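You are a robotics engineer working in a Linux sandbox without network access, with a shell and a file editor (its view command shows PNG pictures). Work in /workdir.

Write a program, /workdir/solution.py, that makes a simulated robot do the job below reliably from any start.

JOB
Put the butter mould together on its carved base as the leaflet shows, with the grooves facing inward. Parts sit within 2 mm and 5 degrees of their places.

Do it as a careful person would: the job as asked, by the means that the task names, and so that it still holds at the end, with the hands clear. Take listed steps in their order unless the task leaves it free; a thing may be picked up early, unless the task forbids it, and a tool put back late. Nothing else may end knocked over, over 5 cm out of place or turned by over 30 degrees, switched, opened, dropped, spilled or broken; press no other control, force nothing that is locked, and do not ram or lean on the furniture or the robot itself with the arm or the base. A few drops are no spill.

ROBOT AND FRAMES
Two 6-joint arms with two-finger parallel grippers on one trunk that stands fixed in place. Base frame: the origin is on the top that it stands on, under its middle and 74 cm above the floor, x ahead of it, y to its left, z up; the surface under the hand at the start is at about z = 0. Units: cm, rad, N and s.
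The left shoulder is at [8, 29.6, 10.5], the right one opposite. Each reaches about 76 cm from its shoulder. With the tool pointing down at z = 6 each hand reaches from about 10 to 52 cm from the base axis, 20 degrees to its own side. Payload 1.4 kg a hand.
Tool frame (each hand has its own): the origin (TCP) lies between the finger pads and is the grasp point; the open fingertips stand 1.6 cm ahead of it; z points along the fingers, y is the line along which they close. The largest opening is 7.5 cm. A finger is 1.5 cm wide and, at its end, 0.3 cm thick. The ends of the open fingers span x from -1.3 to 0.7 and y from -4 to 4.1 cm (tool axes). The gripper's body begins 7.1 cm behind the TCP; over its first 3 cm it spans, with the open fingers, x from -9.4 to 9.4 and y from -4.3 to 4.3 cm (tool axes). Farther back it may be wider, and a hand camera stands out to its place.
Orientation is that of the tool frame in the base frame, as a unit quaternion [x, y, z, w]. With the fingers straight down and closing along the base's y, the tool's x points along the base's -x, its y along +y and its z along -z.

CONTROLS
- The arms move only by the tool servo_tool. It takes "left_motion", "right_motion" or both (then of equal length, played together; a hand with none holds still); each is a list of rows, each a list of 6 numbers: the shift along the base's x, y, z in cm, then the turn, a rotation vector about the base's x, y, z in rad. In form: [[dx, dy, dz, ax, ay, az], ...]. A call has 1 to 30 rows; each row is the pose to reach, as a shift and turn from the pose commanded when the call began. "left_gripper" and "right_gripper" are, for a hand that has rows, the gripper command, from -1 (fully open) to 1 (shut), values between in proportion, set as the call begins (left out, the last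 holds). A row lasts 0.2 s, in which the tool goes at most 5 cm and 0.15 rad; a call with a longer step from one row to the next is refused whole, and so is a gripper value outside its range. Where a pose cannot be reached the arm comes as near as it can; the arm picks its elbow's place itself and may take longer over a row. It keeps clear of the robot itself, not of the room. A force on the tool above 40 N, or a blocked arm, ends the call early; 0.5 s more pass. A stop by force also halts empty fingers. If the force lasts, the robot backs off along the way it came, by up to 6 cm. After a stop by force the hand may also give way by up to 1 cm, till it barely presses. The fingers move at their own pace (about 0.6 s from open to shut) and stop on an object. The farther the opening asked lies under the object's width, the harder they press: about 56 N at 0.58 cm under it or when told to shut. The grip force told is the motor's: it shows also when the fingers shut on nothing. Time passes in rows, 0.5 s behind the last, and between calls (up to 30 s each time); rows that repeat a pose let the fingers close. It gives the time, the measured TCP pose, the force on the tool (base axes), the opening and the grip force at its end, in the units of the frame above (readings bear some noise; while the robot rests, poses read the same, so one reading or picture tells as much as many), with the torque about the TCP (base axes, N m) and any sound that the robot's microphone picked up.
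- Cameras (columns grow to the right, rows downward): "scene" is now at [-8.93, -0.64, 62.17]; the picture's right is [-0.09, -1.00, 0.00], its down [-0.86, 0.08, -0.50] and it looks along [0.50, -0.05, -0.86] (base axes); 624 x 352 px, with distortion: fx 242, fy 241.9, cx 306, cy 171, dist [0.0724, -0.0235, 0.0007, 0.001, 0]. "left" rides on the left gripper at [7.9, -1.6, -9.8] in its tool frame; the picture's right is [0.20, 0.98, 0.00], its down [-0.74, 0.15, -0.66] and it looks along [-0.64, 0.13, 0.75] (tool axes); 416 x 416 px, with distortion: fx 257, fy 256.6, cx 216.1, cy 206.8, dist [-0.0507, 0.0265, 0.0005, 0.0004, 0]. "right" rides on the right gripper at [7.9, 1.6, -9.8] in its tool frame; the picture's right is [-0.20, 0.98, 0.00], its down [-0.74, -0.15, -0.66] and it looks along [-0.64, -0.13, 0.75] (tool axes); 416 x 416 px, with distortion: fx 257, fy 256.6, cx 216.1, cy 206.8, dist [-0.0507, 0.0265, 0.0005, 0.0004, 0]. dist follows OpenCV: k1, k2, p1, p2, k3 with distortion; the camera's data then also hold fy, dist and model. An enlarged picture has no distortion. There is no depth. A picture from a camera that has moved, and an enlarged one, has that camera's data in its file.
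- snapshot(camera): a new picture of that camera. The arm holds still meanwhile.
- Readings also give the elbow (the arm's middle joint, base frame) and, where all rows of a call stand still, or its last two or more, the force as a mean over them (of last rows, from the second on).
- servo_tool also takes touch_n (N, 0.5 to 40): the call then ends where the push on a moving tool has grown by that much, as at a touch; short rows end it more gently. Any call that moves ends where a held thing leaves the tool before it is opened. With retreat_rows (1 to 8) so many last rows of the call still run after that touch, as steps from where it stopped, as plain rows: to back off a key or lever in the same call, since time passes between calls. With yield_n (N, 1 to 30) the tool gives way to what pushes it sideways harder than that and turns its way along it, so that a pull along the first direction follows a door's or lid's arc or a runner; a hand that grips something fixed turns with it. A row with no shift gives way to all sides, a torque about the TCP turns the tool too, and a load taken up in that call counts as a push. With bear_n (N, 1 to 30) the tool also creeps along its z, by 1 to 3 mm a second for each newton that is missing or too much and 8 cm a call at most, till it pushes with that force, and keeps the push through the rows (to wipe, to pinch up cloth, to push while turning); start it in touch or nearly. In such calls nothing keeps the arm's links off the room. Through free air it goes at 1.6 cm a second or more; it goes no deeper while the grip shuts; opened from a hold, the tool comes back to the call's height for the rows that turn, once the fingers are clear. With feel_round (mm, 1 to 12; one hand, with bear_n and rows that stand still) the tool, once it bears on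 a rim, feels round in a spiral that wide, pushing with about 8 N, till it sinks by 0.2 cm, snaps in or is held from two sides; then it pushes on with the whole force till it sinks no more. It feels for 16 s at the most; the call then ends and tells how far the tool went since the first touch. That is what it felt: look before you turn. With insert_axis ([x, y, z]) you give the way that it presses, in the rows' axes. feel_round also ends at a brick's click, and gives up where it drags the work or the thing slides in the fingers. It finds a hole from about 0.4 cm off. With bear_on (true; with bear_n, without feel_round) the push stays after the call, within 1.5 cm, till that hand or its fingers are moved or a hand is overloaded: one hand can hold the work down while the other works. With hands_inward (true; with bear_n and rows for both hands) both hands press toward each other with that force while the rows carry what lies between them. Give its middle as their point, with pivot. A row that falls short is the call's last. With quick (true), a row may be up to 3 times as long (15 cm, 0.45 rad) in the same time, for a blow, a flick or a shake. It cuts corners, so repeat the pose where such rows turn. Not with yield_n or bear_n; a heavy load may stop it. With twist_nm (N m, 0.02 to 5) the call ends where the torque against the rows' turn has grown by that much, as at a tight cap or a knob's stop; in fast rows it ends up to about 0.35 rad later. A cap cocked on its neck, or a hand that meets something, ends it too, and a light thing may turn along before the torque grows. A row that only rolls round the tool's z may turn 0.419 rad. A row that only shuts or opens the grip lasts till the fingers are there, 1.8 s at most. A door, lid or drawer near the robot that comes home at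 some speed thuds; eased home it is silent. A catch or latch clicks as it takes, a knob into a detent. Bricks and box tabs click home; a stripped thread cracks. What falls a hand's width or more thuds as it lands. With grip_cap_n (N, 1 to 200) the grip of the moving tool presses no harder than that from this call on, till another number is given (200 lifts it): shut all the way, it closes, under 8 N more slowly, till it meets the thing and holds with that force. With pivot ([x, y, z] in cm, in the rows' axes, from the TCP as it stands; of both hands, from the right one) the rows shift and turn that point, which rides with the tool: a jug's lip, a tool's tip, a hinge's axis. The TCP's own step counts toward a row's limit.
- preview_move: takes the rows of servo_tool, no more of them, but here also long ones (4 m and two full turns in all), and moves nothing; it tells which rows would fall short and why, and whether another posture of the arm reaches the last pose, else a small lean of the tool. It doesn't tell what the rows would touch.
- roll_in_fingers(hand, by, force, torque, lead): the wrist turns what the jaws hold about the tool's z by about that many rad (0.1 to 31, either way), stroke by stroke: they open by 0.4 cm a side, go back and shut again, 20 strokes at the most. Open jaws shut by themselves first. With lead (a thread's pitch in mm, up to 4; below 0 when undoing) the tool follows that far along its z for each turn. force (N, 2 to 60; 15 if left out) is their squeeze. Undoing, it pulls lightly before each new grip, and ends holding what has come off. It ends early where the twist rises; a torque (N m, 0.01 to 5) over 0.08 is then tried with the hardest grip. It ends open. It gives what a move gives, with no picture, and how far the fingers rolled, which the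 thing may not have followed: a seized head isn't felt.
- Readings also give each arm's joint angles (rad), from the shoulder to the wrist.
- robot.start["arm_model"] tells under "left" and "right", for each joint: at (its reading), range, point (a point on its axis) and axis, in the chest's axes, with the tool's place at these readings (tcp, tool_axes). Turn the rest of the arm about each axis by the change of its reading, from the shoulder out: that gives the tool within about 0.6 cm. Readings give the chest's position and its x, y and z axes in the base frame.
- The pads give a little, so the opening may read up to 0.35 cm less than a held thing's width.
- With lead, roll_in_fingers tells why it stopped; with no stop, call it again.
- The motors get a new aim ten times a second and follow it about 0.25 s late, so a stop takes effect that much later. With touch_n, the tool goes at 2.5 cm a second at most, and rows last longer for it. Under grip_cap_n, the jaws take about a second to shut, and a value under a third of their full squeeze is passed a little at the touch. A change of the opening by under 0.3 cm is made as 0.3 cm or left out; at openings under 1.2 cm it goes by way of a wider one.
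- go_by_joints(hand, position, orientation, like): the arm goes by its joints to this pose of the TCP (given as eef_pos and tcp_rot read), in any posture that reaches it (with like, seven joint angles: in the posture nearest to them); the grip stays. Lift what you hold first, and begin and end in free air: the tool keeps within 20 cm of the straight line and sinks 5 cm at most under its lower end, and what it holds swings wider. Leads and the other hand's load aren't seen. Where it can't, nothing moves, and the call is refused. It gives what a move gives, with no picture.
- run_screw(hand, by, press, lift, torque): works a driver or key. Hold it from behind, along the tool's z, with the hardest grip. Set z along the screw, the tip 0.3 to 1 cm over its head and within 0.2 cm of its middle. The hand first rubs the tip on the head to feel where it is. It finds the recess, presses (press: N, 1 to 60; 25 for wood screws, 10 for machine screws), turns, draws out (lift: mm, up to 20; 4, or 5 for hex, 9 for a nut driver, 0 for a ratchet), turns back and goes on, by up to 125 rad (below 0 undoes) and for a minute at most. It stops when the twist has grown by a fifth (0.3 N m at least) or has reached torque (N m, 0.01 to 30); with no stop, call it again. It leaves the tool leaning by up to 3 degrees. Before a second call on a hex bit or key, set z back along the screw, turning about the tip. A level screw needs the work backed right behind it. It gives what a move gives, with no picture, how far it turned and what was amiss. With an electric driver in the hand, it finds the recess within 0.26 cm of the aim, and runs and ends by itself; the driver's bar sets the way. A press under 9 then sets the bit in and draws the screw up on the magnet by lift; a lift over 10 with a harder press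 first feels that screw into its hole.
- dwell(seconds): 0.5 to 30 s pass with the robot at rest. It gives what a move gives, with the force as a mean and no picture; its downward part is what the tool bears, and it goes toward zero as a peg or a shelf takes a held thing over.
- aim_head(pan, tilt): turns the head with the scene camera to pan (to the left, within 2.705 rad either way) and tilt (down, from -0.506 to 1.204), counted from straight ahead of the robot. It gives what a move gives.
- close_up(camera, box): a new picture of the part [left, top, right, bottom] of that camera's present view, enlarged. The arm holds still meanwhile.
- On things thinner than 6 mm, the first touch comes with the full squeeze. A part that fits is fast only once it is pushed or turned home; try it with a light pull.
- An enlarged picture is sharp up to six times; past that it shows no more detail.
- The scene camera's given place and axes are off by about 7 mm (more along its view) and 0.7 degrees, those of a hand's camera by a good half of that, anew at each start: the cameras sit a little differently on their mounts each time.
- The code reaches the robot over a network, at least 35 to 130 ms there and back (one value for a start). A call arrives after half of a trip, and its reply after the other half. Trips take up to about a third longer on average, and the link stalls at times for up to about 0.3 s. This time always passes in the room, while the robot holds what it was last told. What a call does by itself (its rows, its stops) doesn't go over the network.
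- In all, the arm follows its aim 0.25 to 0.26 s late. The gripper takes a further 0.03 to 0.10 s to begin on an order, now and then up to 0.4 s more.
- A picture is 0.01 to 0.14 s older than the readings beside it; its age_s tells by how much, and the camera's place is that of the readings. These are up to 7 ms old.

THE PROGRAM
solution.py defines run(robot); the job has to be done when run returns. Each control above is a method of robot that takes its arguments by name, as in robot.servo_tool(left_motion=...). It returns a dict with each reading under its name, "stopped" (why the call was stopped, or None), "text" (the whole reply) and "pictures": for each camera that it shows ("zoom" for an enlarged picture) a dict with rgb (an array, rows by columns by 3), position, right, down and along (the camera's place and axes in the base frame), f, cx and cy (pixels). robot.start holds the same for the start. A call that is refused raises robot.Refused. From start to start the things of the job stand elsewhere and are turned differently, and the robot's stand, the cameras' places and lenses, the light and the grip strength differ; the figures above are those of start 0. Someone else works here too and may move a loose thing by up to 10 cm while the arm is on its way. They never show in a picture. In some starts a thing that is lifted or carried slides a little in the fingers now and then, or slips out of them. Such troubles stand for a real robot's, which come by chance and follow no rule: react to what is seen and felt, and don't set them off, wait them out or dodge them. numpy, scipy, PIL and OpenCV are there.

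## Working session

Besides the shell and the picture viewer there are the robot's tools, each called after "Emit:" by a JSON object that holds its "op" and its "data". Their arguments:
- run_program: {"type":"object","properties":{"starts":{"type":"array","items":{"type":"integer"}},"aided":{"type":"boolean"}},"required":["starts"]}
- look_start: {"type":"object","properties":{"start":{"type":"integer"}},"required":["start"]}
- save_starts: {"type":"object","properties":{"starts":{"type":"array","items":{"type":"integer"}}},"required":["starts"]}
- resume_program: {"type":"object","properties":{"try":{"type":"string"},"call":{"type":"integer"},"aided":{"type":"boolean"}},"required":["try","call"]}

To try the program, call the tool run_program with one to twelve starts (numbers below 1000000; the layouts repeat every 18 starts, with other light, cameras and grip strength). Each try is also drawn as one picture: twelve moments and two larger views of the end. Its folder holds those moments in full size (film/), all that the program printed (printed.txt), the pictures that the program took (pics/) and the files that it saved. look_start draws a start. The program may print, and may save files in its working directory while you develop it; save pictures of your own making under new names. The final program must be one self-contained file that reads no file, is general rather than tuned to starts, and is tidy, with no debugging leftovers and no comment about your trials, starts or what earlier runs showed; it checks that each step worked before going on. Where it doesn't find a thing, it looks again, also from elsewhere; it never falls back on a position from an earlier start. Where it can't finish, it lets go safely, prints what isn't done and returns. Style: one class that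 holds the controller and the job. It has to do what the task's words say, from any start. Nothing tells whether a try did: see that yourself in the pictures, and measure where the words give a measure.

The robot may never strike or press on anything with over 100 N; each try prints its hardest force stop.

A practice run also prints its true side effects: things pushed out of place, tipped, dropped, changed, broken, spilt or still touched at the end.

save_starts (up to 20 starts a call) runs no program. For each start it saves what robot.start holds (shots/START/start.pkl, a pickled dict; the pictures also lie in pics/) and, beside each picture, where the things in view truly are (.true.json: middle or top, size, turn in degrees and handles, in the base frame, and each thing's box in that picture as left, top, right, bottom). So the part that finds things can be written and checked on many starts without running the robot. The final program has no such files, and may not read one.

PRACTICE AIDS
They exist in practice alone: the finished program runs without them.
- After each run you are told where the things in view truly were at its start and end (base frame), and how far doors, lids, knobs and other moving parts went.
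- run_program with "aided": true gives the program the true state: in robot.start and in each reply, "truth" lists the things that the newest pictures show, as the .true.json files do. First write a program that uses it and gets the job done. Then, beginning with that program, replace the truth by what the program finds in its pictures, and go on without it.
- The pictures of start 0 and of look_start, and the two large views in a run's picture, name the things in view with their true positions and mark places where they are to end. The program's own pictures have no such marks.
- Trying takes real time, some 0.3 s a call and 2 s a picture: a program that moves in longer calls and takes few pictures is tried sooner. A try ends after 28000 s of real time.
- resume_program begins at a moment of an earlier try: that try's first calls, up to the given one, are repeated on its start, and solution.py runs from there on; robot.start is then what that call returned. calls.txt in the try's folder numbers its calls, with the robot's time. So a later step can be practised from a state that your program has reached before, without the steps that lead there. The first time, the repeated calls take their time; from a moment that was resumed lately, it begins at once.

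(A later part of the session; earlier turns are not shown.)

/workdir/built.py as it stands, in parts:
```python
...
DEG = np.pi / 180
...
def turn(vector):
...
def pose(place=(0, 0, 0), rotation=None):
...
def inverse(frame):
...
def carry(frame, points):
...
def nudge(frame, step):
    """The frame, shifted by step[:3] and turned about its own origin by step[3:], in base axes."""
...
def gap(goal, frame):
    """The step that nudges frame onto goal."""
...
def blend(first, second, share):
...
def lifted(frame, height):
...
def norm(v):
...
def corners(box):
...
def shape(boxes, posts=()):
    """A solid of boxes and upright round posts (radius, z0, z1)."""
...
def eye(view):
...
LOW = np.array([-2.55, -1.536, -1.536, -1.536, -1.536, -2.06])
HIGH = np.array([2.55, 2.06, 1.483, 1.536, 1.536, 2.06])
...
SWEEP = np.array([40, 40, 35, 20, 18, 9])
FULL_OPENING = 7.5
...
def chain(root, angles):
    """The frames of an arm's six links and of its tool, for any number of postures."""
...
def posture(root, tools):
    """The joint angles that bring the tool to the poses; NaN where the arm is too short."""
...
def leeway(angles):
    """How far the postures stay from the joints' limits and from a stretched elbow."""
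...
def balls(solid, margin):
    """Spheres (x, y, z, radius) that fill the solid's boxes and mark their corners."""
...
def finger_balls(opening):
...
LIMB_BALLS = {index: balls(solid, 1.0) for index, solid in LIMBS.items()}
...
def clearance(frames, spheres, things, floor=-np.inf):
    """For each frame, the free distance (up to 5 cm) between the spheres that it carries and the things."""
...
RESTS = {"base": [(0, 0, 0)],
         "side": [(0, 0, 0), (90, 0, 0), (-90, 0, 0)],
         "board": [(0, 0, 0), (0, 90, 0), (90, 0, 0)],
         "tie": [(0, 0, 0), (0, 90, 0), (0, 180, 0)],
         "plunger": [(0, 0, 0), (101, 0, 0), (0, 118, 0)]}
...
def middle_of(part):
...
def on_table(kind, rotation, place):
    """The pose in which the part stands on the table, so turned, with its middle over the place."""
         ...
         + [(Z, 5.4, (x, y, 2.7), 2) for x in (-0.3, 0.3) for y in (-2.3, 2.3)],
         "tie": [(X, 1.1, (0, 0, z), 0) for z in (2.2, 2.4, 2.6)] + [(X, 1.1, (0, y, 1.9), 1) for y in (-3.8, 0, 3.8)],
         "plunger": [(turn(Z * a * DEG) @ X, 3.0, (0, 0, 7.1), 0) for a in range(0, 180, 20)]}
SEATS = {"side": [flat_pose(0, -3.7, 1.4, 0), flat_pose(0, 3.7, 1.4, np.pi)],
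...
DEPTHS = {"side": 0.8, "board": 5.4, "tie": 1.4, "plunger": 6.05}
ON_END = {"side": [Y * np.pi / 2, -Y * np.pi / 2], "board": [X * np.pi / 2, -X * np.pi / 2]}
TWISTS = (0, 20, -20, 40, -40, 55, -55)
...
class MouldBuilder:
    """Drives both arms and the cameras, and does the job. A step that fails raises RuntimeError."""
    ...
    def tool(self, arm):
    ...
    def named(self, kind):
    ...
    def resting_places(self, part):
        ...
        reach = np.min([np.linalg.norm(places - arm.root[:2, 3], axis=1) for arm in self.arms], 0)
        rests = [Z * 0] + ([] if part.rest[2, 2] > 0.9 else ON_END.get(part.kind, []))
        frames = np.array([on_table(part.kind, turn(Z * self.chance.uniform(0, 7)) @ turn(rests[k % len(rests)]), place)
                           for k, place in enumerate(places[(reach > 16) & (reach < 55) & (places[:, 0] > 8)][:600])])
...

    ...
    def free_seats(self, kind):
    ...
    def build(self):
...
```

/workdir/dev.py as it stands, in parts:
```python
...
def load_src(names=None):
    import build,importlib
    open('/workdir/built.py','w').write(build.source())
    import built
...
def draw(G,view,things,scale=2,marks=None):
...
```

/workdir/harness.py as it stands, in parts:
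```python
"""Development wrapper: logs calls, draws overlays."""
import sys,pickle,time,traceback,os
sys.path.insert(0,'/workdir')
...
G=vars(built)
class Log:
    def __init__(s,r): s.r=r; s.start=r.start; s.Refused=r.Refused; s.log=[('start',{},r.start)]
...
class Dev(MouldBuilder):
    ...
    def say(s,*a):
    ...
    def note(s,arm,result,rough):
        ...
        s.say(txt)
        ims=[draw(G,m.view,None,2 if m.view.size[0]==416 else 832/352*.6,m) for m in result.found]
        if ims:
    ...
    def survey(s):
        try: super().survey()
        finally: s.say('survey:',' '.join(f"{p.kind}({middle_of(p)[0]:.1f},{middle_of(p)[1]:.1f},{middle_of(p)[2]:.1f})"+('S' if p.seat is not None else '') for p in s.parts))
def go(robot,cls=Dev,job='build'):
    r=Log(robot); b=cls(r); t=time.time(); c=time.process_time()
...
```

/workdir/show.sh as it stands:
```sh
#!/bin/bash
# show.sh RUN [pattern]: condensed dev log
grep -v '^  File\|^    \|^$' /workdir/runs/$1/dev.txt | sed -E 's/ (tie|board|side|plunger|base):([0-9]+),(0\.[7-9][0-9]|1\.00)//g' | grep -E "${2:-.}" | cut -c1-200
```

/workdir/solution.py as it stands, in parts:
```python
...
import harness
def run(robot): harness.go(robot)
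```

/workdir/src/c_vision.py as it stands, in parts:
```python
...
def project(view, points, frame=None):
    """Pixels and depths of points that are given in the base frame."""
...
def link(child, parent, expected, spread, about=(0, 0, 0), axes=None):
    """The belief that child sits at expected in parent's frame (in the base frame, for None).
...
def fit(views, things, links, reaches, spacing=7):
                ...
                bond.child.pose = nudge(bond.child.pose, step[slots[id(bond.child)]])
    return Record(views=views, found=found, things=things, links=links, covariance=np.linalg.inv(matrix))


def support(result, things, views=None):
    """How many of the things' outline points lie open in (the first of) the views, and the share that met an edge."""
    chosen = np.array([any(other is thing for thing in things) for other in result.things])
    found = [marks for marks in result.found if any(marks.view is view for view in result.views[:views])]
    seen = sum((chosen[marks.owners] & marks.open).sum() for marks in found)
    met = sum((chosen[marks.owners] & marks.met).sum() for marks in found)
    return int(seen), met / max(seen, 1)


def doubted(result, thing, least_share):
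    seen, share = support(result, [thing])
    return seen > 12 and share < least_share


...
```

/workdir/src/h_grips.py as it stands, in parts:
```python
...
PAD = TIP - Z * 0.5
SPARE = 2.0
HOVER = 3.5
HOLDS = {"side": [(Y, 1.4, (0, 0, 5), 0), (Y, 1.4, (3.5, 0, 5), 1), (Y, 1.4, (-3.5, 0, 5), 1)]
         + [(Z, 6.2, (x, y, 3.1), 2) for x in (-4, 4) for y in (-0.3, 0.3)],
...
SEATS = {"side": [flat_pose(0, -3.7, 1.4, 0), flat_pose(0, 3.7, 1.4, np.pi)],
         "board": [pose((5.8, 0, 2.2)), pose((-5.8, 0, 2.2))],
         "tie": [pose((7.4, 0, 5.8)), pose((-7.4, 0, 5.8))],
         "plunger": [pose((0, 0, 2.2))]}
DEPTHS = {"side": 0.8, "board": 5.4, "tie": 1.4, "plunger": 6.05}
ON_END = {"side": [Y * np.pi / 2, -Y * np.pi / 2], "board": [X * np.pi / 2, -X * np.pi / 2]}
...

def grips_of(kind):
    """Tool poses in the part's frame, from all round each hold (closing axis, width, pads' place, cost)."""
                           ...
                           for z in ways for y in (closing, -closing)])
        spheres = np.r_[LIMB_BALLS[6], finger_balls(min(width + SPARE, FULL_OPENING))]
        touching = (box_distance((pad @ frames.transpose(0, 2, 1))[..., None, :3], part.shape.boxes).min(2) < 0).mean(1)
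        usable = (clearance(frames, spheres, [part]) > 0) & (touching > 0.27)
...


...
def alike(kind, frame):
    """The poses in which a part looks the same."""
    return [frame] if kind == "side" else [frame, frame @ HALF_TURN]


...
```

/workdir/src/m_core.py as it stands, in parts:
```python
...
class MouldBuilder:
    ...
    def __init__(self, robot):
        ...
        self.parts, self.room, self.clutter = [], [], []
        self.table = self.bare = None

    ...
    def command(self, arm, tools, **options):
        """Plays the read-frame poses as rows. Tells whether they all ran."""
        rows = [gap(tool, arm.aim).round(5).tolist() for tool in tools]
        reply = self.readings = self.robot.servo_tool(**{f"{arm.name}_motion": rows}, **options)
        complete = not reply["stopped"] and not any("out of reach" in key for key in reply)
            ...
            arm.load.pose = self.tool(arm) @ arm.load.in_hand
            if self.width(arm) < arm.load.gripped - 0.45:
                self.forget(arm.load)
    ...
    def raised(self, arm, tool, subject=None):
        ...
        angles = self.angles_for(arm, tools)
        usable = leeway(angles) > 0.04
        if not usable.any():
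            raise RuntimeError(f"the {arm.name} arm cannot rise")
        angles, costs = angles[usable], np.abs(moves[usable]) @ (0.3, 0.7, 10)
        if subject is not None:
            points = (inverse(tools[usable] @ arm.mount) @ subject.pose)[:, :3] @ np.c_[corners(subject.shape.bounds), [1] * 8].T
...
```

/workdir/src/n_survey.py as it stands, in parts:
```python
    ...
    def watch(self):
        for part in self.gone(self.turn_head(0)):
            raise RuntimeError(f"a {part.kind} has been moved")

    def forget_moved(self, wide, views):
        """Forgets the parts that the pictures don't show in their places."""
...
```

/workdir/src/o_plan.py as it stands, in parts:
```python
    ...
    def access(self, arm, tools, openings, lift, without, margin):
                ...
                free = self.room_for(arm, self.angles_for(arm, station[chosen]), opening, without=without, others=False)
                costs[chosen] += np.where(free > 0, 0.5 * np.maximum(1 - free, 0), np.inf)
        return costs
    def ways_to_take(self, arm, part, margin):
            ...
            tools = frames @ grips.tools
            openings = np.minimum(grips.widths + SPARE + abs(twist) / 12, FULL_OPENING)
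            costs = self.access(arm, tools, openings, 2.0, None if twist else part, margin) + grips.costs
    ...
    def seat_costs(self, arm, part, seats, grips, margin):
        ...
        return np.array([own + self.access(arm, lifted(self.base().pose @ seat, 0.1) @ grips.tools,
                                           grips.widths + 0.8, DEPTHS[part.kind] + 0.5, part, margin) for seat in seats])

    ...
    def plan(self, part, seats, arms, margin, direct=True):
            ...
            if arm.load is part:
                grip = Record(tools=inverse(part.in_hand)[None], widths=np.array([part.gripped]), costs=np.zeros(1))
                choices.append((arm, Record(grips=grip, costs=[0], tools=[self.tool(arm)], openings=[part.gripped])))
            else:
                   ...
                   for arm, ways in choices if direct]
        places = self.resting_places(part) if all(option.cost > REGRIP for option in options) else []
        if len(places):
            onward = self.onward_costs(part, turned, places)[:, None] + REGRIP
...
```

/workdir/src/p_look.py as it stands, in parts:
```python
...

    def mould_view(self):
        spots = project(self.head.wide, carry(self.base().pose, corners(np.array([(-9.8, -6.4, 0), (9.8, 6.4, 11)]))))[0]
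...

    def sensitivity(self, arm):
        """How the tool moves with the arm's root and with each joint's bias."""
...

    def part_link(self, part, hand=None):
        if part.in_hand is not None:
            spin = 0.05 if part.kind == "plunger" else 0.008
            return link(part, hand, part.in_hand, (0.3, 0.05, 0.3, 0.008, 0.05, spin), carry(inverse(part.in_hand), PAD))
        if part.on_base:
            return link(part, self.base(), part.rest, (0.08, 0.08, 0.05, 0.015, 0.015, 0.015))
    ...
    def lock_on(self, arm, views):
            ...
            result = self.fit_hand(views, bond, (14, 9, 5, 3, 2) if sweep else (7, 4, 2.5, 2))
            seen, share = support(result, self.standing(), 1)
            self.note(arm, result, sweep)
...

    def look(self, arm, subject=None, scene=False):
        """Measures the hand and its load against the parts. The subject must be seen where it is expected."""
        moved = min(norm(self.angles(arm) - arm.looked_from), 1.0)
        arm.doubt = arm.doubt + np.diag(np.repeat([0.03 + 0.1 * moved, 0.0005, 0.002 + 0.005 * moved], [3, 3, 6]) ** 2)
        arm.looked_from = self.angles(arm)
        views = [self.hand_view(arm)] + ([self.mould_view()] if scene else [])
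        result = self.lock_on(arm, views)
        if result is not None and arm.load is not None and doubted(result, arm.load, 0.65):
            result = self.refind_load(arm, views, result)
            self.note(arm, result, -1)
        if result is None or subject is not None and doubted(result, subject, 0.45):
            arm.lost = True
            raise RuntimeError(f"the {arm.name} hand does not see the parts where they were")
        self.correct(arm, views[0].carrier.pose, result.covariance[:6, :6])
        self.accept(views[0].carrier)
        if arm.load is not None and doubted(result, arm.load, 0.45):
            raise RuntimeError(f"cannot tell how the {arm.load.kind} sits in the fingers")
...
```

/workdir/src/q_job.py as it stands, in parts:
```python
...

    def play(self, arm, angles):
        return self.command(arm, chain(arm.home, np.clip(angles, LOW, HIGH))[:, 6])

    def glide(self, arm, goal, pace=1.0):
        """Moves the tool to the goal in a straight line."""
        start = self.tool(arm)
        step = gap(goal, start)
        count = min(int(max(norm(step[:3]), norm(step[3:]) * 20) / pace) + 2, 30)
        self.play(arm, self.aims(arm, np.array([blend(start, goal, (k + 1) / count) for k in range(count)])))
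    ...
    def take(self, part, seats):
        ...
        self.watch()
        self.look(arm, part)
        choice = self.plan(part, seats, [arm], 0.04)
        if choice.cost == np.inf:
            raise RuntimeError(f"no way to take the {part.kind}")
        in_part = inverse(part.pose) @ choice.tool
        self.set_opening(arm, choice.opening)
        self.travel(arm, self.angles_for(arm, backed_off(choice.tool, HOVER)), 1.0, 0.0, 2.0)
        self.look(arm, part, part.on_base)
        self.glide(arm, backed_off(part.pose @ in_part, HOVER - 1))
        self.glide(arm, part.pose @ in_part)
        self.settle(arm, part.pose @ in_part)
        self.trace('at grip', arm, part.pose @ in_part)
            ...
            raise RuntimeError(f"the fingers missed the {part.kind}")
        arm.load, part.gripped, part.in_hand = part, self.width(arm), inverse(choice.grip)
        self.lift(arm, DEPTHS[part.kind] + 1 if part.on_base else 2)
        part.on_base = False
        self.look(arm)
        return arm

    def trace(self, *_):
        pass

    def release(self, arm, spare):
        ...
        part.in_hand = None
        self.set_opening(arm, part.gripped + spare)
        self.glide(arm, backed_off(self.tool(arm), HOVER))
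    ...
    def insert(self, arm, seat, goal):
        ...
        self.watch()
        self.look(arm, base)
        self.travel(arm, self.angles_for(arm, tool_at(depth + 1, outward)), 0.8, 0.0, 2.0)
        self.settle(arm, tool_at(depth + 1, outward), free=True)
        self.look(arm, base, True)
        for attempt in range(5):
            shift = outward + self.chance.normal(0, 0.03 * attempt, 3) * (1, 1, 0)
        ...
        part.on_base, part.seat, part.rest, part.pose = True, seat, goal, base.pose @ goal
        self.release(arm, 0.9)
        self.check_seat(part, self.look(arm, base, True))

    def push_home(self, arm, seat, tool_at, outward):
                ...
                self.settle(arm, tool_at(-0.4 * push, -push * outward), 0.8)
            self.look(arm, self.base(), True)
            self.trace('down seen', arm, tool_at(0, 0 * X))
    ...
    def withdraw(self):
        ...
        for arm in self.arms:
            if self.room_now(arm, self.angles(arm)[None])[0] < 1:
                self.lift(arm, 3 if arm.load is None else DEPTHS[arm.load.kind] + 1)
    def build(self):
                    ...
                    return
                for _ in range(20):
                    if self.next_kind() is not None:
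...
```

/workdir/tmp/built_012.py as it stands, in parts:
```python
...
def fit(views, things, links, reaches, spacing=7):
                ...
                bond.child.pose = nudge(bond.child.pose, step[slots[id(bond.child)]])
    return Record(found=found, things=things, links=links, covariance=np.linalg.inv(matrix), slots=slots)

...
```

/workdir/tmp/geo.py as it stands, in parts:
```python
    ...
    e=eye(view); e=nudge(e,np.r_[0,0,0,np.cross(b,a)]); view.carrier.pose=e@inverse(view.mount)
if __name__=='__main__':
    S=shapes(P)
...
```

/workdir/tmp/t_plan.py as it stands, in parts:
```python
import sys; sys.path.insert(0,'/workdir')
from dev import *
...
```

```bash
cd /workdir && cat > ed.py <<'E'
import os
os.chdir('/workdir')
def edit(p,*pairs):
    s=open(p).read()
    for a,b in pairs:
        assert s.count(a)==1,(p,a,s.count(a))
        s=s.replace(a,b)
    open(p,'w').write(s)
def between(p,a,b,new):
    s=open(p).read(); assert s.count(a)==1,(p,a,s.count(a)); i=s.index(a); j=s.index(b,i+len(a)) if b else len(s)
    open(p,'w').write(s[:i]+new+s[j:])
E
python3 - <<'E'
import sys; sys.path.insert(0,'/workdir')
from ed import *
between('src/c_vision.py','def support(','def doubted','''def support(result, things, views=None):
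    """How many of the things' outline points lie open in the views, and the share that met an edge."""
    chosen = np.array([any(other is thing for thing in things) for other in result.things])
    seen, weight, met = 0, 1e-9, 0.0
    for marks in result.found:
        if views is None or any(marks.view is view for view in views):
            weights = (chosen[marks.owners] & marks.open) / (0.5 + marks.bias ** 2)
            seen, weight, met = seen + np.count_nonzero(weights), weight + weights.sum(), met + weights @ marks.met
    return seen, met / weight


''')
edit('src/c_vision.py',('''def doubted(result, thing, least_share):
    seen, share = support(result, [thing])''','''def doubted(result, thing, least_share, views=None):
    seen, share = support(result, [thing], views)'''),('Record(views=views, found','Record(found'))
edit('src/h_grips.py',
('HOLDS = {"side"','HOLDS = {"base": [(Y, 5.84, (0, 0, z), 0) for z in (2.1, 2.3)],\n         "side"'),
('DEPTHS = {"side"','DEPTHS = {"base": 1.5, "side"'),
('''        spheres = np.r_[LIMB_BALLS[6], finger_balls(min(width + SPARE, FULL_OPENING))]
''','''        spheres = np.r_[LIMB_BALLS[6], finger_balls(opening_for(width))]
'''),
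('''def grips_of(kind):''','''def opening_for(width):
    return width + np.where(width < 5, SPARE, 1.15)


def grips_of(kind):'''),
('[frame] if kind == "side" else','[frame] if kind in ("base", "side") else'))
edit('src/o_plan.py',
('np.minimum(grips.widths + SPARE + abs(twist) / 12, FULL_OPENING)','np.minimum(opening_for(grips.widths) + abs(twist) / 12, FULL_OPENING)'),
('np.where(free > 0, 0.5 * np.maximum(1 - free, 0), np.inf)','np.where(free > (-0.2 if arm.load else 0), 0.5 * np.maximum(1 - free, 0), np.inf)'),
('grips.widths + 0.8, DEPTHS','grips.widths + 0.6, DEPTHS'),
('''        places = self.resting_places(part) if all(option.cost > REGRIP for option in options) else []
''','''        detour = part.kind != "base" and all(option.cost > REGRIP for option in options)
        places = self.resting_places(part) if detour else []
'''))
open('src/o_plan.py','a').write('''
    def awkwardness(self, frame):
        """What the hardest seat costs, by reach alone, if the base stands in this pose."""
        arm, worst = min(self.arms, key=lambda arm: norm(arm.home[:3, 3] - frame[:3, 3])), 0
        for kind, seat in [(kind, seat) for kind in SEATS for seat in SEATS[kind]]:
            grips = GRIPS[kind].tools[(GRIPS[kind].tools[:, 2, 2] < -0.7) & (GRIPS[kind].costs < 0.9)]
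            tools = np.array([frame @ same @ grips for same in alike(kind, seat)])
            costs = self.effort(arm, [tools, backed_off(tools, HOVER), lifted(tools, DEPTHS[kind] + 1)], 0.07)
            worst = max(worst, (costs + 8 * (1 + grips[:, 2, 2])).min())
        return min(worst, 20)

    def handier_place(self):
        """Where a seat is awkward to reach: a better pose for the empty base, close to where it first stood."""
        base = self.base()
        now = self.awkwardness(base.pose)
        if now < 2.5 or any(part.on_base for part in self.parts):
            return None
        others = self.room + self.fixtures() + [part for part in self.parts if part is not base]
        options = [(now - 1, None)]
        for shift, way, yaw in itertools.product((2, 3.8), np.arange(12) * 30 * DEG, np.arange(-20, 21, 10) * DEG):
            place = nudge(self.first_place, np.r_[turn(Z * way) @ X * shift, Z * yaw])
            free = clearance(np.array([blend(base.pose, place, s) for s in (0.25, 0.5, 0.75, 1)]), balls(base.shape, 0), others)
            if free.min() > 1:
                options.append((self.awkwardness(place) + 0.05 * shift + 0.5 * abs(yaw) + 0.2 * (5 - free[-1]), place))
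        return min(options, key=lambda option: option[0])[1]
''')
edit('src/m_core.py',
('self.table = self.bare = None','self.table = self.bare = self.first_place = None'),
('''        usable = leeway(angles) > 0.04
        if not usable.any():
            raise RuntimeError(f"the {arm.name} arm cannot rise")
        angles, costs = angles[usable], np.abs(moves[usable]) @ (0.3, 0.7, 10)
''','''        usable = leeway(angles) > 0.005
        if not usable.any():
            raise RuntimeError(f"the {arm.name} arm cannot rise")
        angles = angles[usable]
        costs = np.abs(moves[usable]) @ (0.3, 0.7, 10) + 100 * np.maximum(0.05 - leeway(angles), 0)
'''),
('''        rows = [gap(tool, arm.aim).round(5).tolist() for tool in tools]
''','''        rows = [gap(tool, arm.aim).round(5).tolist() for tool in tools]
'''),
('if self.width(arm) < arm.load.gripped - 0.45:','if self.width(arm) < arm.load.width - 0.55:'))
edit('src/o_plan.py',('widths=np.array([part.gripped])','widths=np.array([part.width])'),('openings=[part.gripped]','openings=[part.width]'))
edit('src/n_survey.py',('''        if pan:
            self.turn_head(0)''','''        if pan:
            self.turn_head(0)
        if self.first_place is None:
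            self.first_place = self.base().pose'''))
between('src/p_look.py','    def mould_view','    def sensitivity','''    def scene_close(self, things):
        points = np.concatenate([carry(thing.pose, corners(thing.shape.bounds + [-Z, 3 * Z])) for thing in things])
        spots = project(self.head.wide, points)[0]
        return self.zoom(self.zoom_box(np.r_[spots.min(0), spots.max(0)], 5))

''')
edit('src/p_look.py',
('''    def part_link(self, part, hand=None):
        if part.in_hand is not None:
            spin = 0.05 if part.kind == "plunger" else 0.008
            return link(part, hand, part.in_hand, (0.3, 0.05, 0.3, 0.008, 0.05, spin), carry(inverse(part.in_hand), PAD))
''','''    def part_link(self, part, hand=None):
        if part.in_hand is not None:
            spin = 0.05 if part.kind == "plunger" else 0.008
            return link(part, hand, part.in_hand, (0.25, 0.05, 0.25, 0.008, 0.04, spin), carry(inverse(part.in_hand), PAD))
'''),
('support(result, self.standing(), 1)','support(result, self.standing(), views[:1])'),
('''    def look(self, arm, subject=None, scene=False):
        """Measures the hand and its load against the parts. The subject must be seen where it is expected."""
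''','''    def look(self, arm, subject):
        """Measures the hand and its load against the parts. The subject must be seen where it is expected."""
'''),
('''        views = [self.hand_view(arm)] + ([self.mould_view()] if scene else [])
        result = self.lock_on(arm, views)
        if result is not None and arm.load is not None and doubted(result, arm.load, 0.65):
            result = self.refind_load(arm, views, result)
            self.note(arm, result, -1)
        if result is None or subject is not None and doubted(result, subject, 0.45):
''','''        views = [self.hand_view(arm)]
        if arm.load is not None or subject.on_base:
            views.append(self.scene_close([self.base() if subject.on_base else subject, arm.load or subject]))
        result = self.lock_on(arm, views)
        if result and arm.load and (doubted(result, arm.load, 0.4) or doubted(result, arm.load, 0.6, views[1:])):
            result = self.refind_load(arm, views, result)
            self.note(arm, result, -1)
        if result is None or doubted(result, subject, 0.45):
'''),
('doubted(result, arm.load, 0.45)','doubted(result, arm.load, 0.4)'))
edit('src/q_job.py',
('''    def play(self, arm, angles):
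        return self.command(arm, chain(arm.home, np.clip(angles, LOW, HIGH))[:, 6])
''','''    def play(self, arm, angles):
        """Plays small steps of the joints, after a move to the first posture if that is farther off."""
        angles, sag = np.clip(angles, LOW, HIGH), arm.sag
        if norm((angles[0] - posture(arm.home, arm.aim)) * np.maximum(SWEEP, 30)) > 2.5:
            self.drive(arm, angles[0], 1.0)
        arm.sag = sag
        self.command(arm, chain(arm.home, angles)[:, 6])
'''),
('self.look(arm, part, part.on_base)','self.look(arm, part)'),
('''        arm.load, part.gripped, part.in_hand = part, self.width(arm), inverse(choice.grip)
        self.lift(arm, DEPTHS[part.kind] + 1 if part.on_base else 2)
        part.on_base = False
        self.look(arm)
        return arm
''','''        height = DEPTHS[part.kind] + 1 if part.on_base else 2
        arm.load, part.width, part.in_hand, part.on_base = part, choice.width, inverse(choice.grip), False
        self.lift(arm, height)
        return arm
'''),
('self.set_opening(arm, part.gripped + spare)','self.set_opening(arm, min(part.width + spare, opening_for(part.width)))'),
('''        self.look(arm)
        self.travel(arm, self.angles_for(arm, lifted(place, 2.5) @ inverse(part.in_hand)), 1.0, 0.0, 2.0)
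        self.look(arm)
        self.glide(arm, lifted(place, -0.4) @ inverse(part.in_hand), 0.5)
''','''        self.look(arm, part)
        self.travel(arm, self.angles_for(arm, lifted(place, 2.5) @ inverse(part.in_hand)), 1.0, 0.0, 2.0)
        self.look(arm, part)
        self.lower(arm, place)

    def lower(self, arm, place):
        """Sets the load on the table from close by."""
        part = arm.load
        self.glide(arm, lifted(place, 2) @ inverse(part.in_hand))
        self.glide(arm, lifted(place, -0.4) @ inverse(part.in_hand), 0.5)
'''),
('''free=True)
        self.look(arm, base, True)''','''free=True)
        self.look(arm, base)'''),
('''            self.look(arm, base, True)
            self.trace('hover''','''            self.look(arm, base)
            self.trace('hover'''),
('''        self.release(arm, 0.9)
        self.check_seat(part, self.look(arm, base, True))''','''        self.release(arm, 0.75)
        self.check_seat(part, self.look(arm, part, 0))'''),
('self.look(arm, self.base(), True)','self.look(arm, self.base())'),
('''            if self.room_now(arm, self.angles(arm)[None])[0] < 1:''','''            if arm.load is not None and arm.load.kind == "base":
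                self.lower(arm, arm.load.rest)
            elif self.room_now(arm, self.angles(arm)[None])[0] < 1:'''),
('''                for _ in range(20):''','''                place = self.handier_place()
                if place is not None:
                    self.lower(self.take(self.base(), [inverse(self.base().pose) @ place]), place)
                for _ in range(20):'''))
edit('src/p_look.py',('def look(self, arm, subject):','def look(self, arm, subject, least_share=0.45):'),('doubted(result, subject, 0.45)','doubted(result, subject, least_share)'))
E
python3 build.py; cat > tmp/t_base2.py <<'E'
import sys; sys.argv=sys.argv[:1]+['x']; src=open('/workdir/tmp/t_plan.py').read().split('for s in map')[0]; exec(src)
for s in range(18):
    b=setup(s); base=b.base(); b.first_place=base.pose; t=time.time(); pl=b.handier_place(); out=[]
    if pl is not None:
        o=b.plan(base,[inverse(base.pose)@pl],b.arms,.07); out.append(f"BASE {gap(pl,base.pose)[[0,1,5]]} {o.arm.name[0]}{o.cost:.1f}/{np.degrees(np.arccos(-o.grip[2,2])):.0f} op{o.opening:.1f}"); base.pose=base.rest=pl
    while b.next_kind():
        kind=b.next_kind(); part,seats=b.choose(kind); o=b.plan(part,seats,b.arms,.07)
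        if o.cost==np.inf: out.append(kind+' INF'); break
        tw=np.degrees(gap(o.tool,part.pose@o.grip)[5])
        out.append(f"{kind[:2]}:{o.arm.name[0]}{o.cost:.1f}/{np.degrees(np.arccos(min(1,-o.grip[2,2]))):.0f}"+(f'~{tw:.0f}' if abs(tw)>1 else '')+('' if o.seat is not None else f'>({o.goal[0,3]:.0f},{o.goal[1,3]:.0f})'))
        part.pose=part.rest=o.goal if o.seat is None else base.pose@o.goal
        if o.seat is not None: part.seat=o.seat; part.on_base=True
    print(s,round(time.time()-t),' '.join(out))
E
python3 tmp/t_base2.py
```

```text
{'base': 36, 'side': 406, 'board': 614, 'tie': 532, 'plunger': 522}
0 10 si:r0.0/0 si:r0.1/7 bo:r0.4/15 bo:r0.5/7 ti:r1.2/8 ti:r10.2/45~-40 pl:r0.5/15
1 9 si:l0.9/22 si:l8.3/30>(40,48) si:l0.0/0 bo:l0.1/7 bo:l0.1/7 ti:l0.9/0 ti:l1.0/8 pl:l2.5/38
2 9 si:r0.0/0 si:r0.1/0 bo:r0.1/7 bo:r0.7/8 ti:r1.0/8 ti:r6.3/23~-20 pl:r0.7/15
3 8 si:r0.1/0 si:r0.1/8 bo:r0.2/7 bo:r1.6/22 ti:r4.4/45 ti:r13.5/45>(22,-6) ti:r1.7/8 pl:r0.9/15
4 8 si:r0.0/0 si:r0.0/0 bo:r0.1/7 bo:r0.5/15 ti:r0.9/0 ti:r3.3/38 pl:r0.6/15
5 8 si:r0.6/15 si:r0.8/8 bo:r0.4/15 bo:r1.6/30 ti:r1.0/8 ti:r10.7/45~40 pl:l3.5/45
6 10 si:r0.0/0 si:r2.4/7 bo:r0.4/7 bo:r0.7/7 ti:r1.0/0 ti:r10.1/22~-55 pl:l0.9/23
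7 10 BASE [ 0.    2.   -0.17] l0.8/0 op7.0 si:l0.9/22 si:l10.8/30>(23,16) si:l0.1/8 bo:l0.3/7 bo:l1.7/15 ti:l1.0/7 ti:l1.8/22 pl:l0.5/15
8 10 BASE [-1.9  -3.29  0.17] r0.9/8 op7.0 si:r0.1/7 si:r0.4/15 bo:r0.3/7 bo:r1.7/15 ti:r1.7/23 ti:r1.8/22 pl:r0.7/15
9 12 si:r0.0/0 si:r1.6/22 bo:r0.4/15 bo:r0.4/15 ti:r1.1/8 ti:r1.6/15 pl:r0.9/22
10 11 si:r0.0/0 si:r0.0/0 bo:r0.1/7 bo:r0.2/7 ti:r1.2/0 ti:r1.9/23 pl:r0.9/22
11 11 si:r0.0/0 si:r0.2/8 bo:r0.1/7 bo:r6.0/30~-20 ti:r1.0/7 ti:r3.5/38 pl:r0.4/15
12 9 si:l1.8/30 si:l5.4/0~20 bo:l0.2/7 bo:l0.9/22 ti:l1.0/7 ti:l1.7/23 pl:l2.5/38
13 9 si:r0.0/0 si:r0.0/0 bo:r0.5/7 bo:r5.6/22 ti:r1.6/8 ti:r2.8/30 pl:r0.7/15
14 10 BASE [-1.9  -3.29  0.35] r0.8/0 op7.0 si:r0.1/7 si:r0.1/8 bo:r0.1/7 bo:r1.0/22 ti:r1.7/22 ti:r4.4/45 pl:r0.4/15
15 8 si:r0.0/0 si:r0.1/7 bo:r0.1/7 bo:r0.4/15 ti:r2.8/30 ti:r7.0/52 pl:r0.4/15
16 8 si:l1.6/30 si:l7.3/0~40 bo:l0.4/15 bo:l0.8/15 ti:l1.5/15 ti:l1.7/7 pl:l1.6/30
17 9 BASE [-1.   -1.73  0.35] r0.9/8 op7.0 si:r0.1/7 si:r5.3/23~20 bo:r0.3/7 bo:r2.5/38 ti:r1.8/23 ti:r11.2/52~20 pl:r0.6/15
```

Emit:
{"op": "run_program", "data": {"starts": [43,44,32,37]}}

```text
start 43: the program ran to its end; ended at 441 s after 299 calls; force stops 0; side effects: none; picture: runs/014_start43/film.png
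truly, at the start (base frame, cm): carved mould base middle [44.6, 20.7, 1.1], turned -28.0 degrees; grooved mould side middle [51.3, 50.1, 3.1], turned -113.0 degrees; mould end board middle [18.7, 23.8, 2.7], turned -144.0 degrees; brass tie middle [37.3, 3.5, 1.3], turned -164.0 degrees; grooved mould side middle [63.1, 32.1, 3.1], turned -161.0 degrees; mould end board middle [25.8, 2.9, 2.7], turned -113.0 degrees; brass tie middle [31.2, 10.2, 1.3], turned -33.0 degrees; butter plunger middle [30.3, 37.6, 4.2], turned 122.0 degrees; glazed butter bowl middle [23.5, -36.3, 3.6], turned 135.0 degrees; butter mould leaflet middle [60.0, 0.9, 13.3], turned -137.0 degrees
truly, at the end (base frame, cm): carved mould base middle [44.4, 22.7, 1.1], turned -39.0 degrees; grooved mould side middle [46.7, 25.5, 4.5], turned 141.0 degrees; mould end board middle [48.9, 19.0, 4.9], turned 141.0 degrees; brass tie middle [38.5, 27.3, 7.1], turned -38.0 degrees; grooved mould side middle [42.1, 19.8, 4.5], turned -39.0 degrees; mould end board middle [39.8, 26.3, 4.9], turned -39.0 degrees; brass tie middle [50.2, 18.1, 7.1], turned -39.0 degrees; butter plunger middle [44.3, 22.7, 6.4], turned 141.0 degrees; glazed butter bowl middle [23.5, -36.3, 3.6], turned 135.0 degrees
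The butter mould is put together.
calls 300 real 630 cpu 37 seated 7

start 44: the program ran to its end; ended at 389 s after 277 calls; force stops 0; side effects: none; picture: runs/014_start44/film.png
truly, at the start (base frame, cm): carved mould base middle [46.7, -16.8, 1.1], turned 33.0 degrees; grooved mould side middle [18.5, -17.1, 3.1], turned -35.0 degrees; mould end board middle [30.4, -31.6, 2.7], turned -69.0 degrees; brass tie middle [27.8, -15.8, 1.3], turned 9.0 degrees; grooved mould side middle [19.3, -4.8, 3.1], turned -82.0 degrees; mould end board middle [47.8, -40.2, 2.7], turned -41.0 degrees; brass tie middle [54.7, -47.1, 1.3], turned 84.0 degrees; butter plunger middle [27.3, 12.1, 4.2], turned 89.0 degrees; coarse salt crock middle [21.2, 45.3, 6.0], turned -30.0 degrees; butter mould leaflet middle [61.9, 1.6, 13.3], turned -43.0 degrees
truly, at the end (base frame, cm): carved mould base middle [44.4, -20.1, 1.1], turned 43.0 degrees; grooved mould side middle [46.9, -22.9, 4.5], turned 43.0 degrees; mould end board middle [40.2, -24.1, 4.9], turned -137.0 degrees; brass tie middle [49.8, -15.1, 7.1], turned -137.0 degrees; grooved mould side middle [41.9, -17.4, 4.5], turned -137.0 degrees; mould end board middle [48.7, -16.2, 4.9], turned -137.0 degrees; brass tie middle [38.9, -25.3, 7.1], turned 43.0 degrees; butter plunger middle [44.4, -20.1, 6.4], turned 43.0 degrees; coarse salt crock middle [21.2, 45.3, 6.0], turned -30.0 degrees
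The butter mould is put together.
calls 278 real 596 cpu 35 seated 7

start 32: the program ran to its end; ended at 383 s after 272 calls; force stops 0; side effects: none; picture: runs/014_start32/film.png
truly, at the start (base frame, cm): carved mould base middle [41.4, -13.8, 1.1], turned -150.0 degrees; grooved mould side middle [16.5, -9.5, 3.1], turned -34.0 degrees; mould end board middle [37.1, -34.8, 2.7], turned -65.0 degrees; brass tie middle [56.2, -21.5, 1.3], turned -38.0 degrees; grooved mould side middle [20.4, -1.4, 3.1], turned -45.0 degrees; mould end board middle [54.9, -36.6, 2.7], turned -69.0 degrees; brass tie middle [67.2, -28.6, 1.3], turned 66.0 degrees; butter plunger middle [31.2, 3.4, 4.2], turned -108.0 degrees; coarse salt crock middle [21.2, 45.3, 6.0], turned -30.0 degrees; butter mould leaflet middle [60.7, 4.7, 13.3], turned -46.0 degrees
truly, at the end (base frame, cm): carved mould base middle [39.0, -17.2, 1.1], turned -131.0 degrees; grooved mould side middle [41.8, -19.5, 4.5], turned 49.0 degrees; mould end board middle [35.2, -21.6, 4.9], turned -130.0 degrees; brass tie middle [43.8, -11.5, 7.1], turned -131.0 degrees; grooved mould side middle [36.2, -14.7, 4.5], turned -130.0 degrees; mould end board middle [42.7, -12.8, 4.9], turned -131.0 degrees; brass tie middle [34.2, -22.8, 7.1], turned 50.0 degrees; butter plunger middle [39.0, -17.2, 6.4], turned -130.0 degrees; coarse salt crock middle [21.2, 45.3, 6.0], turned -30.0 degrees
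The butter mould is put together.
calls 273 real 577 cpu 34 seated 7

start 37: the program ran to its end; ended at 430 s after 307 calls; force stops 0; side effects: none; picture: runs/014_start37/film.png
truly, at the start (base frame, cm): carved mould base middle [30.2, 32.6, 1.1], turned -49.0 degrees; grooved mould side middle [53.7, 39.7, 3.1], turned -130.0 degrees; mould end board middle [26.6, 12.2, 2.7], turned -170.0 degrees; brass tie middle [31.6, 1.7, 1.3], turned -13.0 degrees; grooved mould side middle [58.8, 35.3, 3.1], turned -148.0 degrees; mould end board middle [25.1, -3.6, 2.7], turned -137.0 degrees; brass tie middle [44.7, 9.4, 1.3], turned 162.0 degrees; butter plunger middle [61.2, 24.0, 4.2], turned -140.0 degrees; glazed butter bowl middle [23.5, -43.3, 3.6], turned 135.0 degrees; butter mould leaflet middle [63.4, -0.9, 13.3], turned -136.0 degrees
truly, at the end (base frame, cm): carved mould base middle [30.2, 32.6, 1.1], turned -49.0 degrees; grooved mould side middle [33.0, 35.0, 4.5], turned 131.0 degrees; mould end board middle [34.0, 28.2, 4.9], turned -49.0 degrees; brass tie middle [35.1, 27.0, 7.1], turned 131.0 degrees; grooved mould side middle [27.5, 30.1, 4.5], turned -49.0 degrees; mould end board middle [26.4, 37.0, 4.9], turned -49.0 degrees; brass tie middle [25.3, 38.1, 7.1], turned -49.0 degrees; butter plunger middle [30.2, 32.6, 6.4], turned -50.0 degrees; glazed butter bowl middle [23.5, -43.3, 3.6], turned 135.0 degrees
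63 the side slipped out of the fingers
The butter mould is put together.
calls 308 real 639 cpu 41 seated 7
```

```bash
cd /workdir && ls runs/014_start37 | grep -v look; head -c 600 runs/014_start37/printed.txt; ./show.sh 014_start37 | awk '$1>=56 && $1<=100' | cut -c1-170; grep -h "^[0-9]* [0-9]*s seat" runs/01[34]*/dev.txt | cut -d' ' -f4- | sort | awk '{gsub(/[\[\]|]/,""); k=$1; n[k]++; if($3<s[k]||!s[k])s[k]=$3; if($2<c[k]||!c[k])c[k]=$2; for(i=4;i<=9;i++){a=$i<0?-$i:$i; if(a>m[k,i])m[k,i]=a}} END{for(k in n) print k,n[k],"minseen",c[k],"minshare",s[k],m[k,4],m[k,5],m[k,6],"|",m[k,7],m[k,8],m[k,9]}'; grep -c "sw=-1" runs/014*/dev.txt; grep -c "hover seen" runs/014*/dev.txt;  grep -c "down seen" runs/014*/dev.txt
```

```text
calls.txt
dev.txt
film
film.png
log.pkl
pics
printed.txt
solution.py
63 the side slipped out of the fingers
The butter mould is put together.
calls 308 real 639 cpu 41 seated 7
57 82s   look9 l sw=0.14 hand[-0.3 -1.7 -3.1 | -0.14 0.12 -0.05] st=1.0
60 89s at grip [-0.3 -1.2 -1.3 | 0.07 0.28 -0.07] F [-10.3, 1.2, -2.2] w 3.44
62 91s plan side at [59.84 35.7 ] n=1 left cost 9.1 slant 30 twist 0 pad [0. 0. 5.] -> rest [21.5 17.  -0. ]
63 94s TROUBLE the side slipped out of the fingers
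71 97s survey: board(27.7,12.8,2.7) tie(32.6,2.2,1.3) board(26.1,-3.1,2.7) plunger(62.7,24.5,4.2) base(31.4,33.1,1.1) tie(45.8,9.8,1.3) side(34.3,35.5,4.6)S side(59.6,36.
71 97s plan side at [59.63 36.93] n=1 left cost 8.8 slant 30 twist 0 pad [0. 0. 5.] -> rest [20. 17. -0.]
75 104s   look10 l sw=0.13 hand[0.4 0.8 2.3 | 0.12 -0.26 0.13] st=0.8
75 104s plan side at [59.64 36.92] n=1 left cost 9.0 slant 30 twist 0 pad [0. 0. 5.] -> rest [18.   1.5 -0. ]
78 107s   look11 l sw=0.14 hand[-0.1 -0.1 -3.1 | -0.08 0.20 0.00] st=0.9
81 114s at grip [0.1 0.0 -1.0 | 0.06 -0.05 0.17] F [3.1, 0.5, 2.8] w 3.36
83 117s plan side at [59.49 37.07] n=1 left cost 8.4 slant 30 twist 0 pad [0. 0. 5.] -> rest [16.5 13.  -0. ]
89 125s   look12 l sw=0.17 hand[-3.1 2.8 -4.8 | 0.75 -0.50 -0.16] st=1.9 side:208,0.68 load[-0.3 -0.1 3.2 | -0.60 0.34 0.12]
92 127s   look13 l sw=0.00 hand[-0.7 2.6 -0.3 | -0.14 -0.01 0.04] st=1.4 side:221,0.69 load[-0.1 0.0 1.5 | -0.19 0.06 0.13]
94 130s put down [-0.9 -0.5 9.5 | -0.26 0.57 0.24] F [1.8, 1.3, 13.7] w 1.31
97 133s   look14 l sw=0.00 hand[0.1 0.0 1.1 | 0.13 0.21 0.09] st=1.1
97 133s plan side at [16.41 13.01] n=1 left cost 0.1 slant 0 twist 0 pad [0. 0. 5.] -> seat [0.  3.7 1.4]
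side 16 minseen 199 minshare 0.79 0.9 0.5 0.9 | 0.5 0.2 0.24
board 15 minseen 25 minshare 0.80 1.2 1.0 1.1 | 1.64 0.89 0.49
tie 12 minseen 58 minshare 0.89 0.9 1.2 0.5 | 0.86 1.1 0.46
plunger 5 minseen 53 minshare 0.76 0.8 0.7 1.9 | 0.88 0.93 1.19
runs/014_start32/dev.txt:0
runs/014_start37/dev.txt:0
runs/014_start43/dev.txt:0
runs/014_start44/dev.txt:0
runs/014_start32/dev.txt:7
runs/014_start37/dev.txt:7
runs/014_start43/dev.txt:7
runs/014_start44/dev.txt:7
runs/014_start32/dev.txt:7
runs/014_start37/dev.txt:7
runs/014_start43/dev.txt:7
runs/014_start44/dev.txt:7
```

```bash
cd /workdir && cat > build.py <<'E'
"""python3 build.py [final|dev|<TestClass>]: built.py = the core; solution.py = core + run (final) or core + harness."""
import glob,sys,re
def source(): return ''.join(open(f).read() for f in sorted(glob.glob('/workdir/src/*.py')))
if __name__=='__main__':
    core=source(); open('/workdir/built.py','w').write(core)
    mode=sys.argv[1] if sys.argv[1:] else 'Dev'
    if mode=='final':
        core=re.sub(r'\n    def (note|trace|trace_seat)\(self, \*_\):\n        pass\n','',core)
        core=re.sub(r'\n +self\.(note|trace|trace_seat)\(.*','',core)
        out=core+'\n\ndef run(robot):\n    MouldBuilder(robot).build()\n'
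    else:
        out=core+open('/workdir/harness.py').read().split('#TAIL')[1]+f'\ndef run(robot): go(robot,{mode})\n'
    open('/workdir/solution.py','w').write(out)
E
python3 - <<'E'
import sys; sys.path.insert(0,'/workdir')
from ed import *
between('harness.py','import sys,pickle','class Log','''import sys
sys.path.insert(0,'/workdir')
from built import *
#TAIL
import pickle,time,traceback
np.set_printoptions(precision=2,suppress=True,linewidth=170)
def draw_marks(marks,scale):
    im=cv2.resize(marks.view.rgb,None,fx=scale,fy=scale,interpolation=cv2.INTER_CUBIC)
    for p,o,me in zip(marks.pixels,marks.open,marks.met):
        c=(90,90,255) if not o else (0,255,0) if me else (255,0,0)
        cv2.circle(im,tuple(np.round(((p+.5)*scale-.5)*8).astype(int)),8,c,-1,cv2.LINE_AA,3)
    return im
''')
edit('harness.py',('draw(G,m.view,None,2 if m.view.size[0]==416 else 832/352*.6,m)','draw_marks(m,2 if m.view.size[0]==416 else 832/352*.6)'),
("+('S' if p.seat is not None else '')","+('S' if p.seat is not None else '' if p.pose[2,2]>.99 else f'T{np.degrees(np.arccos(p.pose[2,2])):.0f}')"),
('def go(robot','''class Drop(Dev):
    """Lets each kind of part fall once, soon after it is taken."""
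    kinds=('side','board','tie','plunger'); top=7
    def take(s,part,seats):
        arm=super().take(part,seats)
        if not hasattr(s,'dropped'): s.dropped=set(); s.luck=np.random.default_rng(int(s.robot.start['pictures']['scene']['rgb'].sum()))
        if part.kind in s.kinds and part.kind not in s.dropped and (s.luck.random()<.5 or len(s.free_seats(part.kind))==1):
            s.dropped.add(part.kind)
            h=s.luck.uniform(1,s.top); step=np.r_[s.luck.normal(0,1,2),0,s.luck.normal(0,.15,3)]
            try: s.lift(arm,h); s.glide(arm,nudge(s.tool(arm),step))
            except RuntimeError: pass
            s.say('TEST drop',part.kind,round(h+2,1)); s.set_opening(arm,part.width+1); s.lift(arm,4); s.set_opening(arm,0)
        return arm
def go(robot'''))
edit('src/o_plan.py',('product((2, 3.8)','product((2, 3.6)'))
edit('src/q_job.py',('''        self.glide(arm, lifted(place, -0.4) @ inverse(part.in_hand), 0.5)
''','''        for depth in (0.3, 0.8, 1.3):
            goal = lifted(place, -depth) @ inverse(part.in_hand)
            self.glide(arm, goal, 0.5)
            if gap(self.tool(arm), goal)[2] > 0.4:
                break
'''))
edit('src/h_grips.py',
('''[(X, 1.1, (0, y, 1.9), 1) for y in (-3.8, 0, 3.8)],''','''[(X, 1.1, (0, y, 1.9), 1) for y in (-3.8, 0, 3.8)]
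         + [(Z, 1.2, (x, y, 2), 2) for x in (-0.2, 0.2) for y in (-3, 0, 3)],'''),
('''ON_END = {"side": [Y * np.pi / 2, -Y * np.pi / 2], "board": [X * np.pi / 2, -X * np.pi / 2]}''','''ON_END = {"side": Y * np.pi / 2, "board": X * np.pi / 2, "tie": X * np.pi / 2}'''))
edit('src/o_plan.py',('''        rests = [Z * 0] + ([] if part.rest[2, 2] > 0.9 else ON_END.get(part.kind, []))
''','''        rests = np.outer((0,) if part.rest[2, 2] > 0.9 else (0, 1, -1), ON_END.get(part.kind, 0 * Z))
'''))
E
python3 build.py Drop; cat > tmp/t_lying.py <<'E'
import sys; args=sys.argv[1:]; sys.argv=sys.argv[:1]+['x']; src=open('/workdir/tmp/t_plan.py').read().split('for s in map')[0]; exec(src)
rng=np.random.default_rng(0); stats={}
for s in map(int,args or range(18)):
    b=setup(s); base=b.base(); b.first_place=base.pose; t=time.time(); pl=b.handier_place(); out=[]
    if pl is not None: base.pose=base.rest=pl
    for kind in SEATS:
      for part in b.named(kind):
        for _ in range(20):
            rest=RESTS[kind][1+rng.integers(2)]
            fr=on_table(kind,turn(Z*(gap(part.rest,np.eye(4))[5]+rng.normal(0,.3)+np.pi*rng.integers(2)))@turn(np.array(rest)*DEG),middle_of(part)[:2]+rng.normal(0,2,2))
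            if clearance(fr[None],balls(part.shape,0),b.room+b.fixtures()+[p for p in b.parts if p is not part])[0]>0: break
        part.pose=part.rest=fr; o2=[]
        for n in range(5):
            o=b.plan(part,b.free_seats(kind),b.arms,.07)
            if o.cost==np.inf: o2.append('INF'); o.seat=b.free_seats(kind)[0]; o.goal=o.seat
            else: o2.append(f"{o.cost:.0f}")
            part.pose=part.rest=o.goal if o.seat is None else base.pose@o.goal
            if o.seat is not None: part.seat=o.seat; part.on_base=True; break
        out.append(f"{kind[:2]}{RESTS[kind].index(rest)}:"+'>'.join(o2))
    print(s,round(time.time()-t),' '.join(out))
E
(python3 tmp/t_lying.py 0 1 2 3 4 5 6 7 8 > tmp/o1.txt &  python3 tmp/t_lying.py 9 10 11 12 13 14 15 16 17 > tmp/o2.txt; wait); cat tmp/o1.txt tmp/o2.txt
```

```text
{'base': 36, 'side': 406, 'board': 614, 'tie': 944, 'plunger': 522}
9 13 si2:17>2 si1:18>2 bo2:9 bo2:4 ti1:17>11>7 ti1:18>4 pl2:INF
10 12 si2:18>2 si1:17>6 bo1:INF bo1:INF ti2:16>4 ti1:18>9 pl2:INF
11 10 si2:16>2 si1:16>3 bo1:INF bo2:9 ti2:16>9 ti1:INF pl2:INF
12 12 si1:18>2 si2:24>12>0 bo2:9>0 bo1:INF ti2:17>5 ti2:17>4 pl2:INF
13 12 si1:16>6 si1:16>3 bo2:12>4 bo2:14>1 ti1:25>4 ti1:18>9 pl2:INF
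14 12 si1:16>2 si2:16>2 bo2:9>0 bo2:9 ti1:17>3 ti1:INF pl1:10>0
15 10 si1:16>2 si2:16>2 bo1:INF bo1:INF ti2:INF ti1:19>4 pl1:10>0
16 10 si2:17>2 si2:17>3 bo2:9 bo2:5 ti1:31>10 ti2:16>4 pl2:INF
17 12 si1:17>3 si1:16>2 bo1:INF bo2:12>9>1 ti1:18>4 ti2:INF pl2:INFTraceback (most recent call last):
  File "/workdir/tmp/t_lying.py", line 1, in <module>
    import sys; args=sys.argv[1:]; sys.argv=sys.argv[:1]+['x']; src=open('/workdir/tmp/t_plan.py').read().split('for s in map')[0]; exec(src)
                                                                                                                                    ~~~~^^^^^
  File "<string>", line 4, in <module>
NameError: name 'np' is not defined
```

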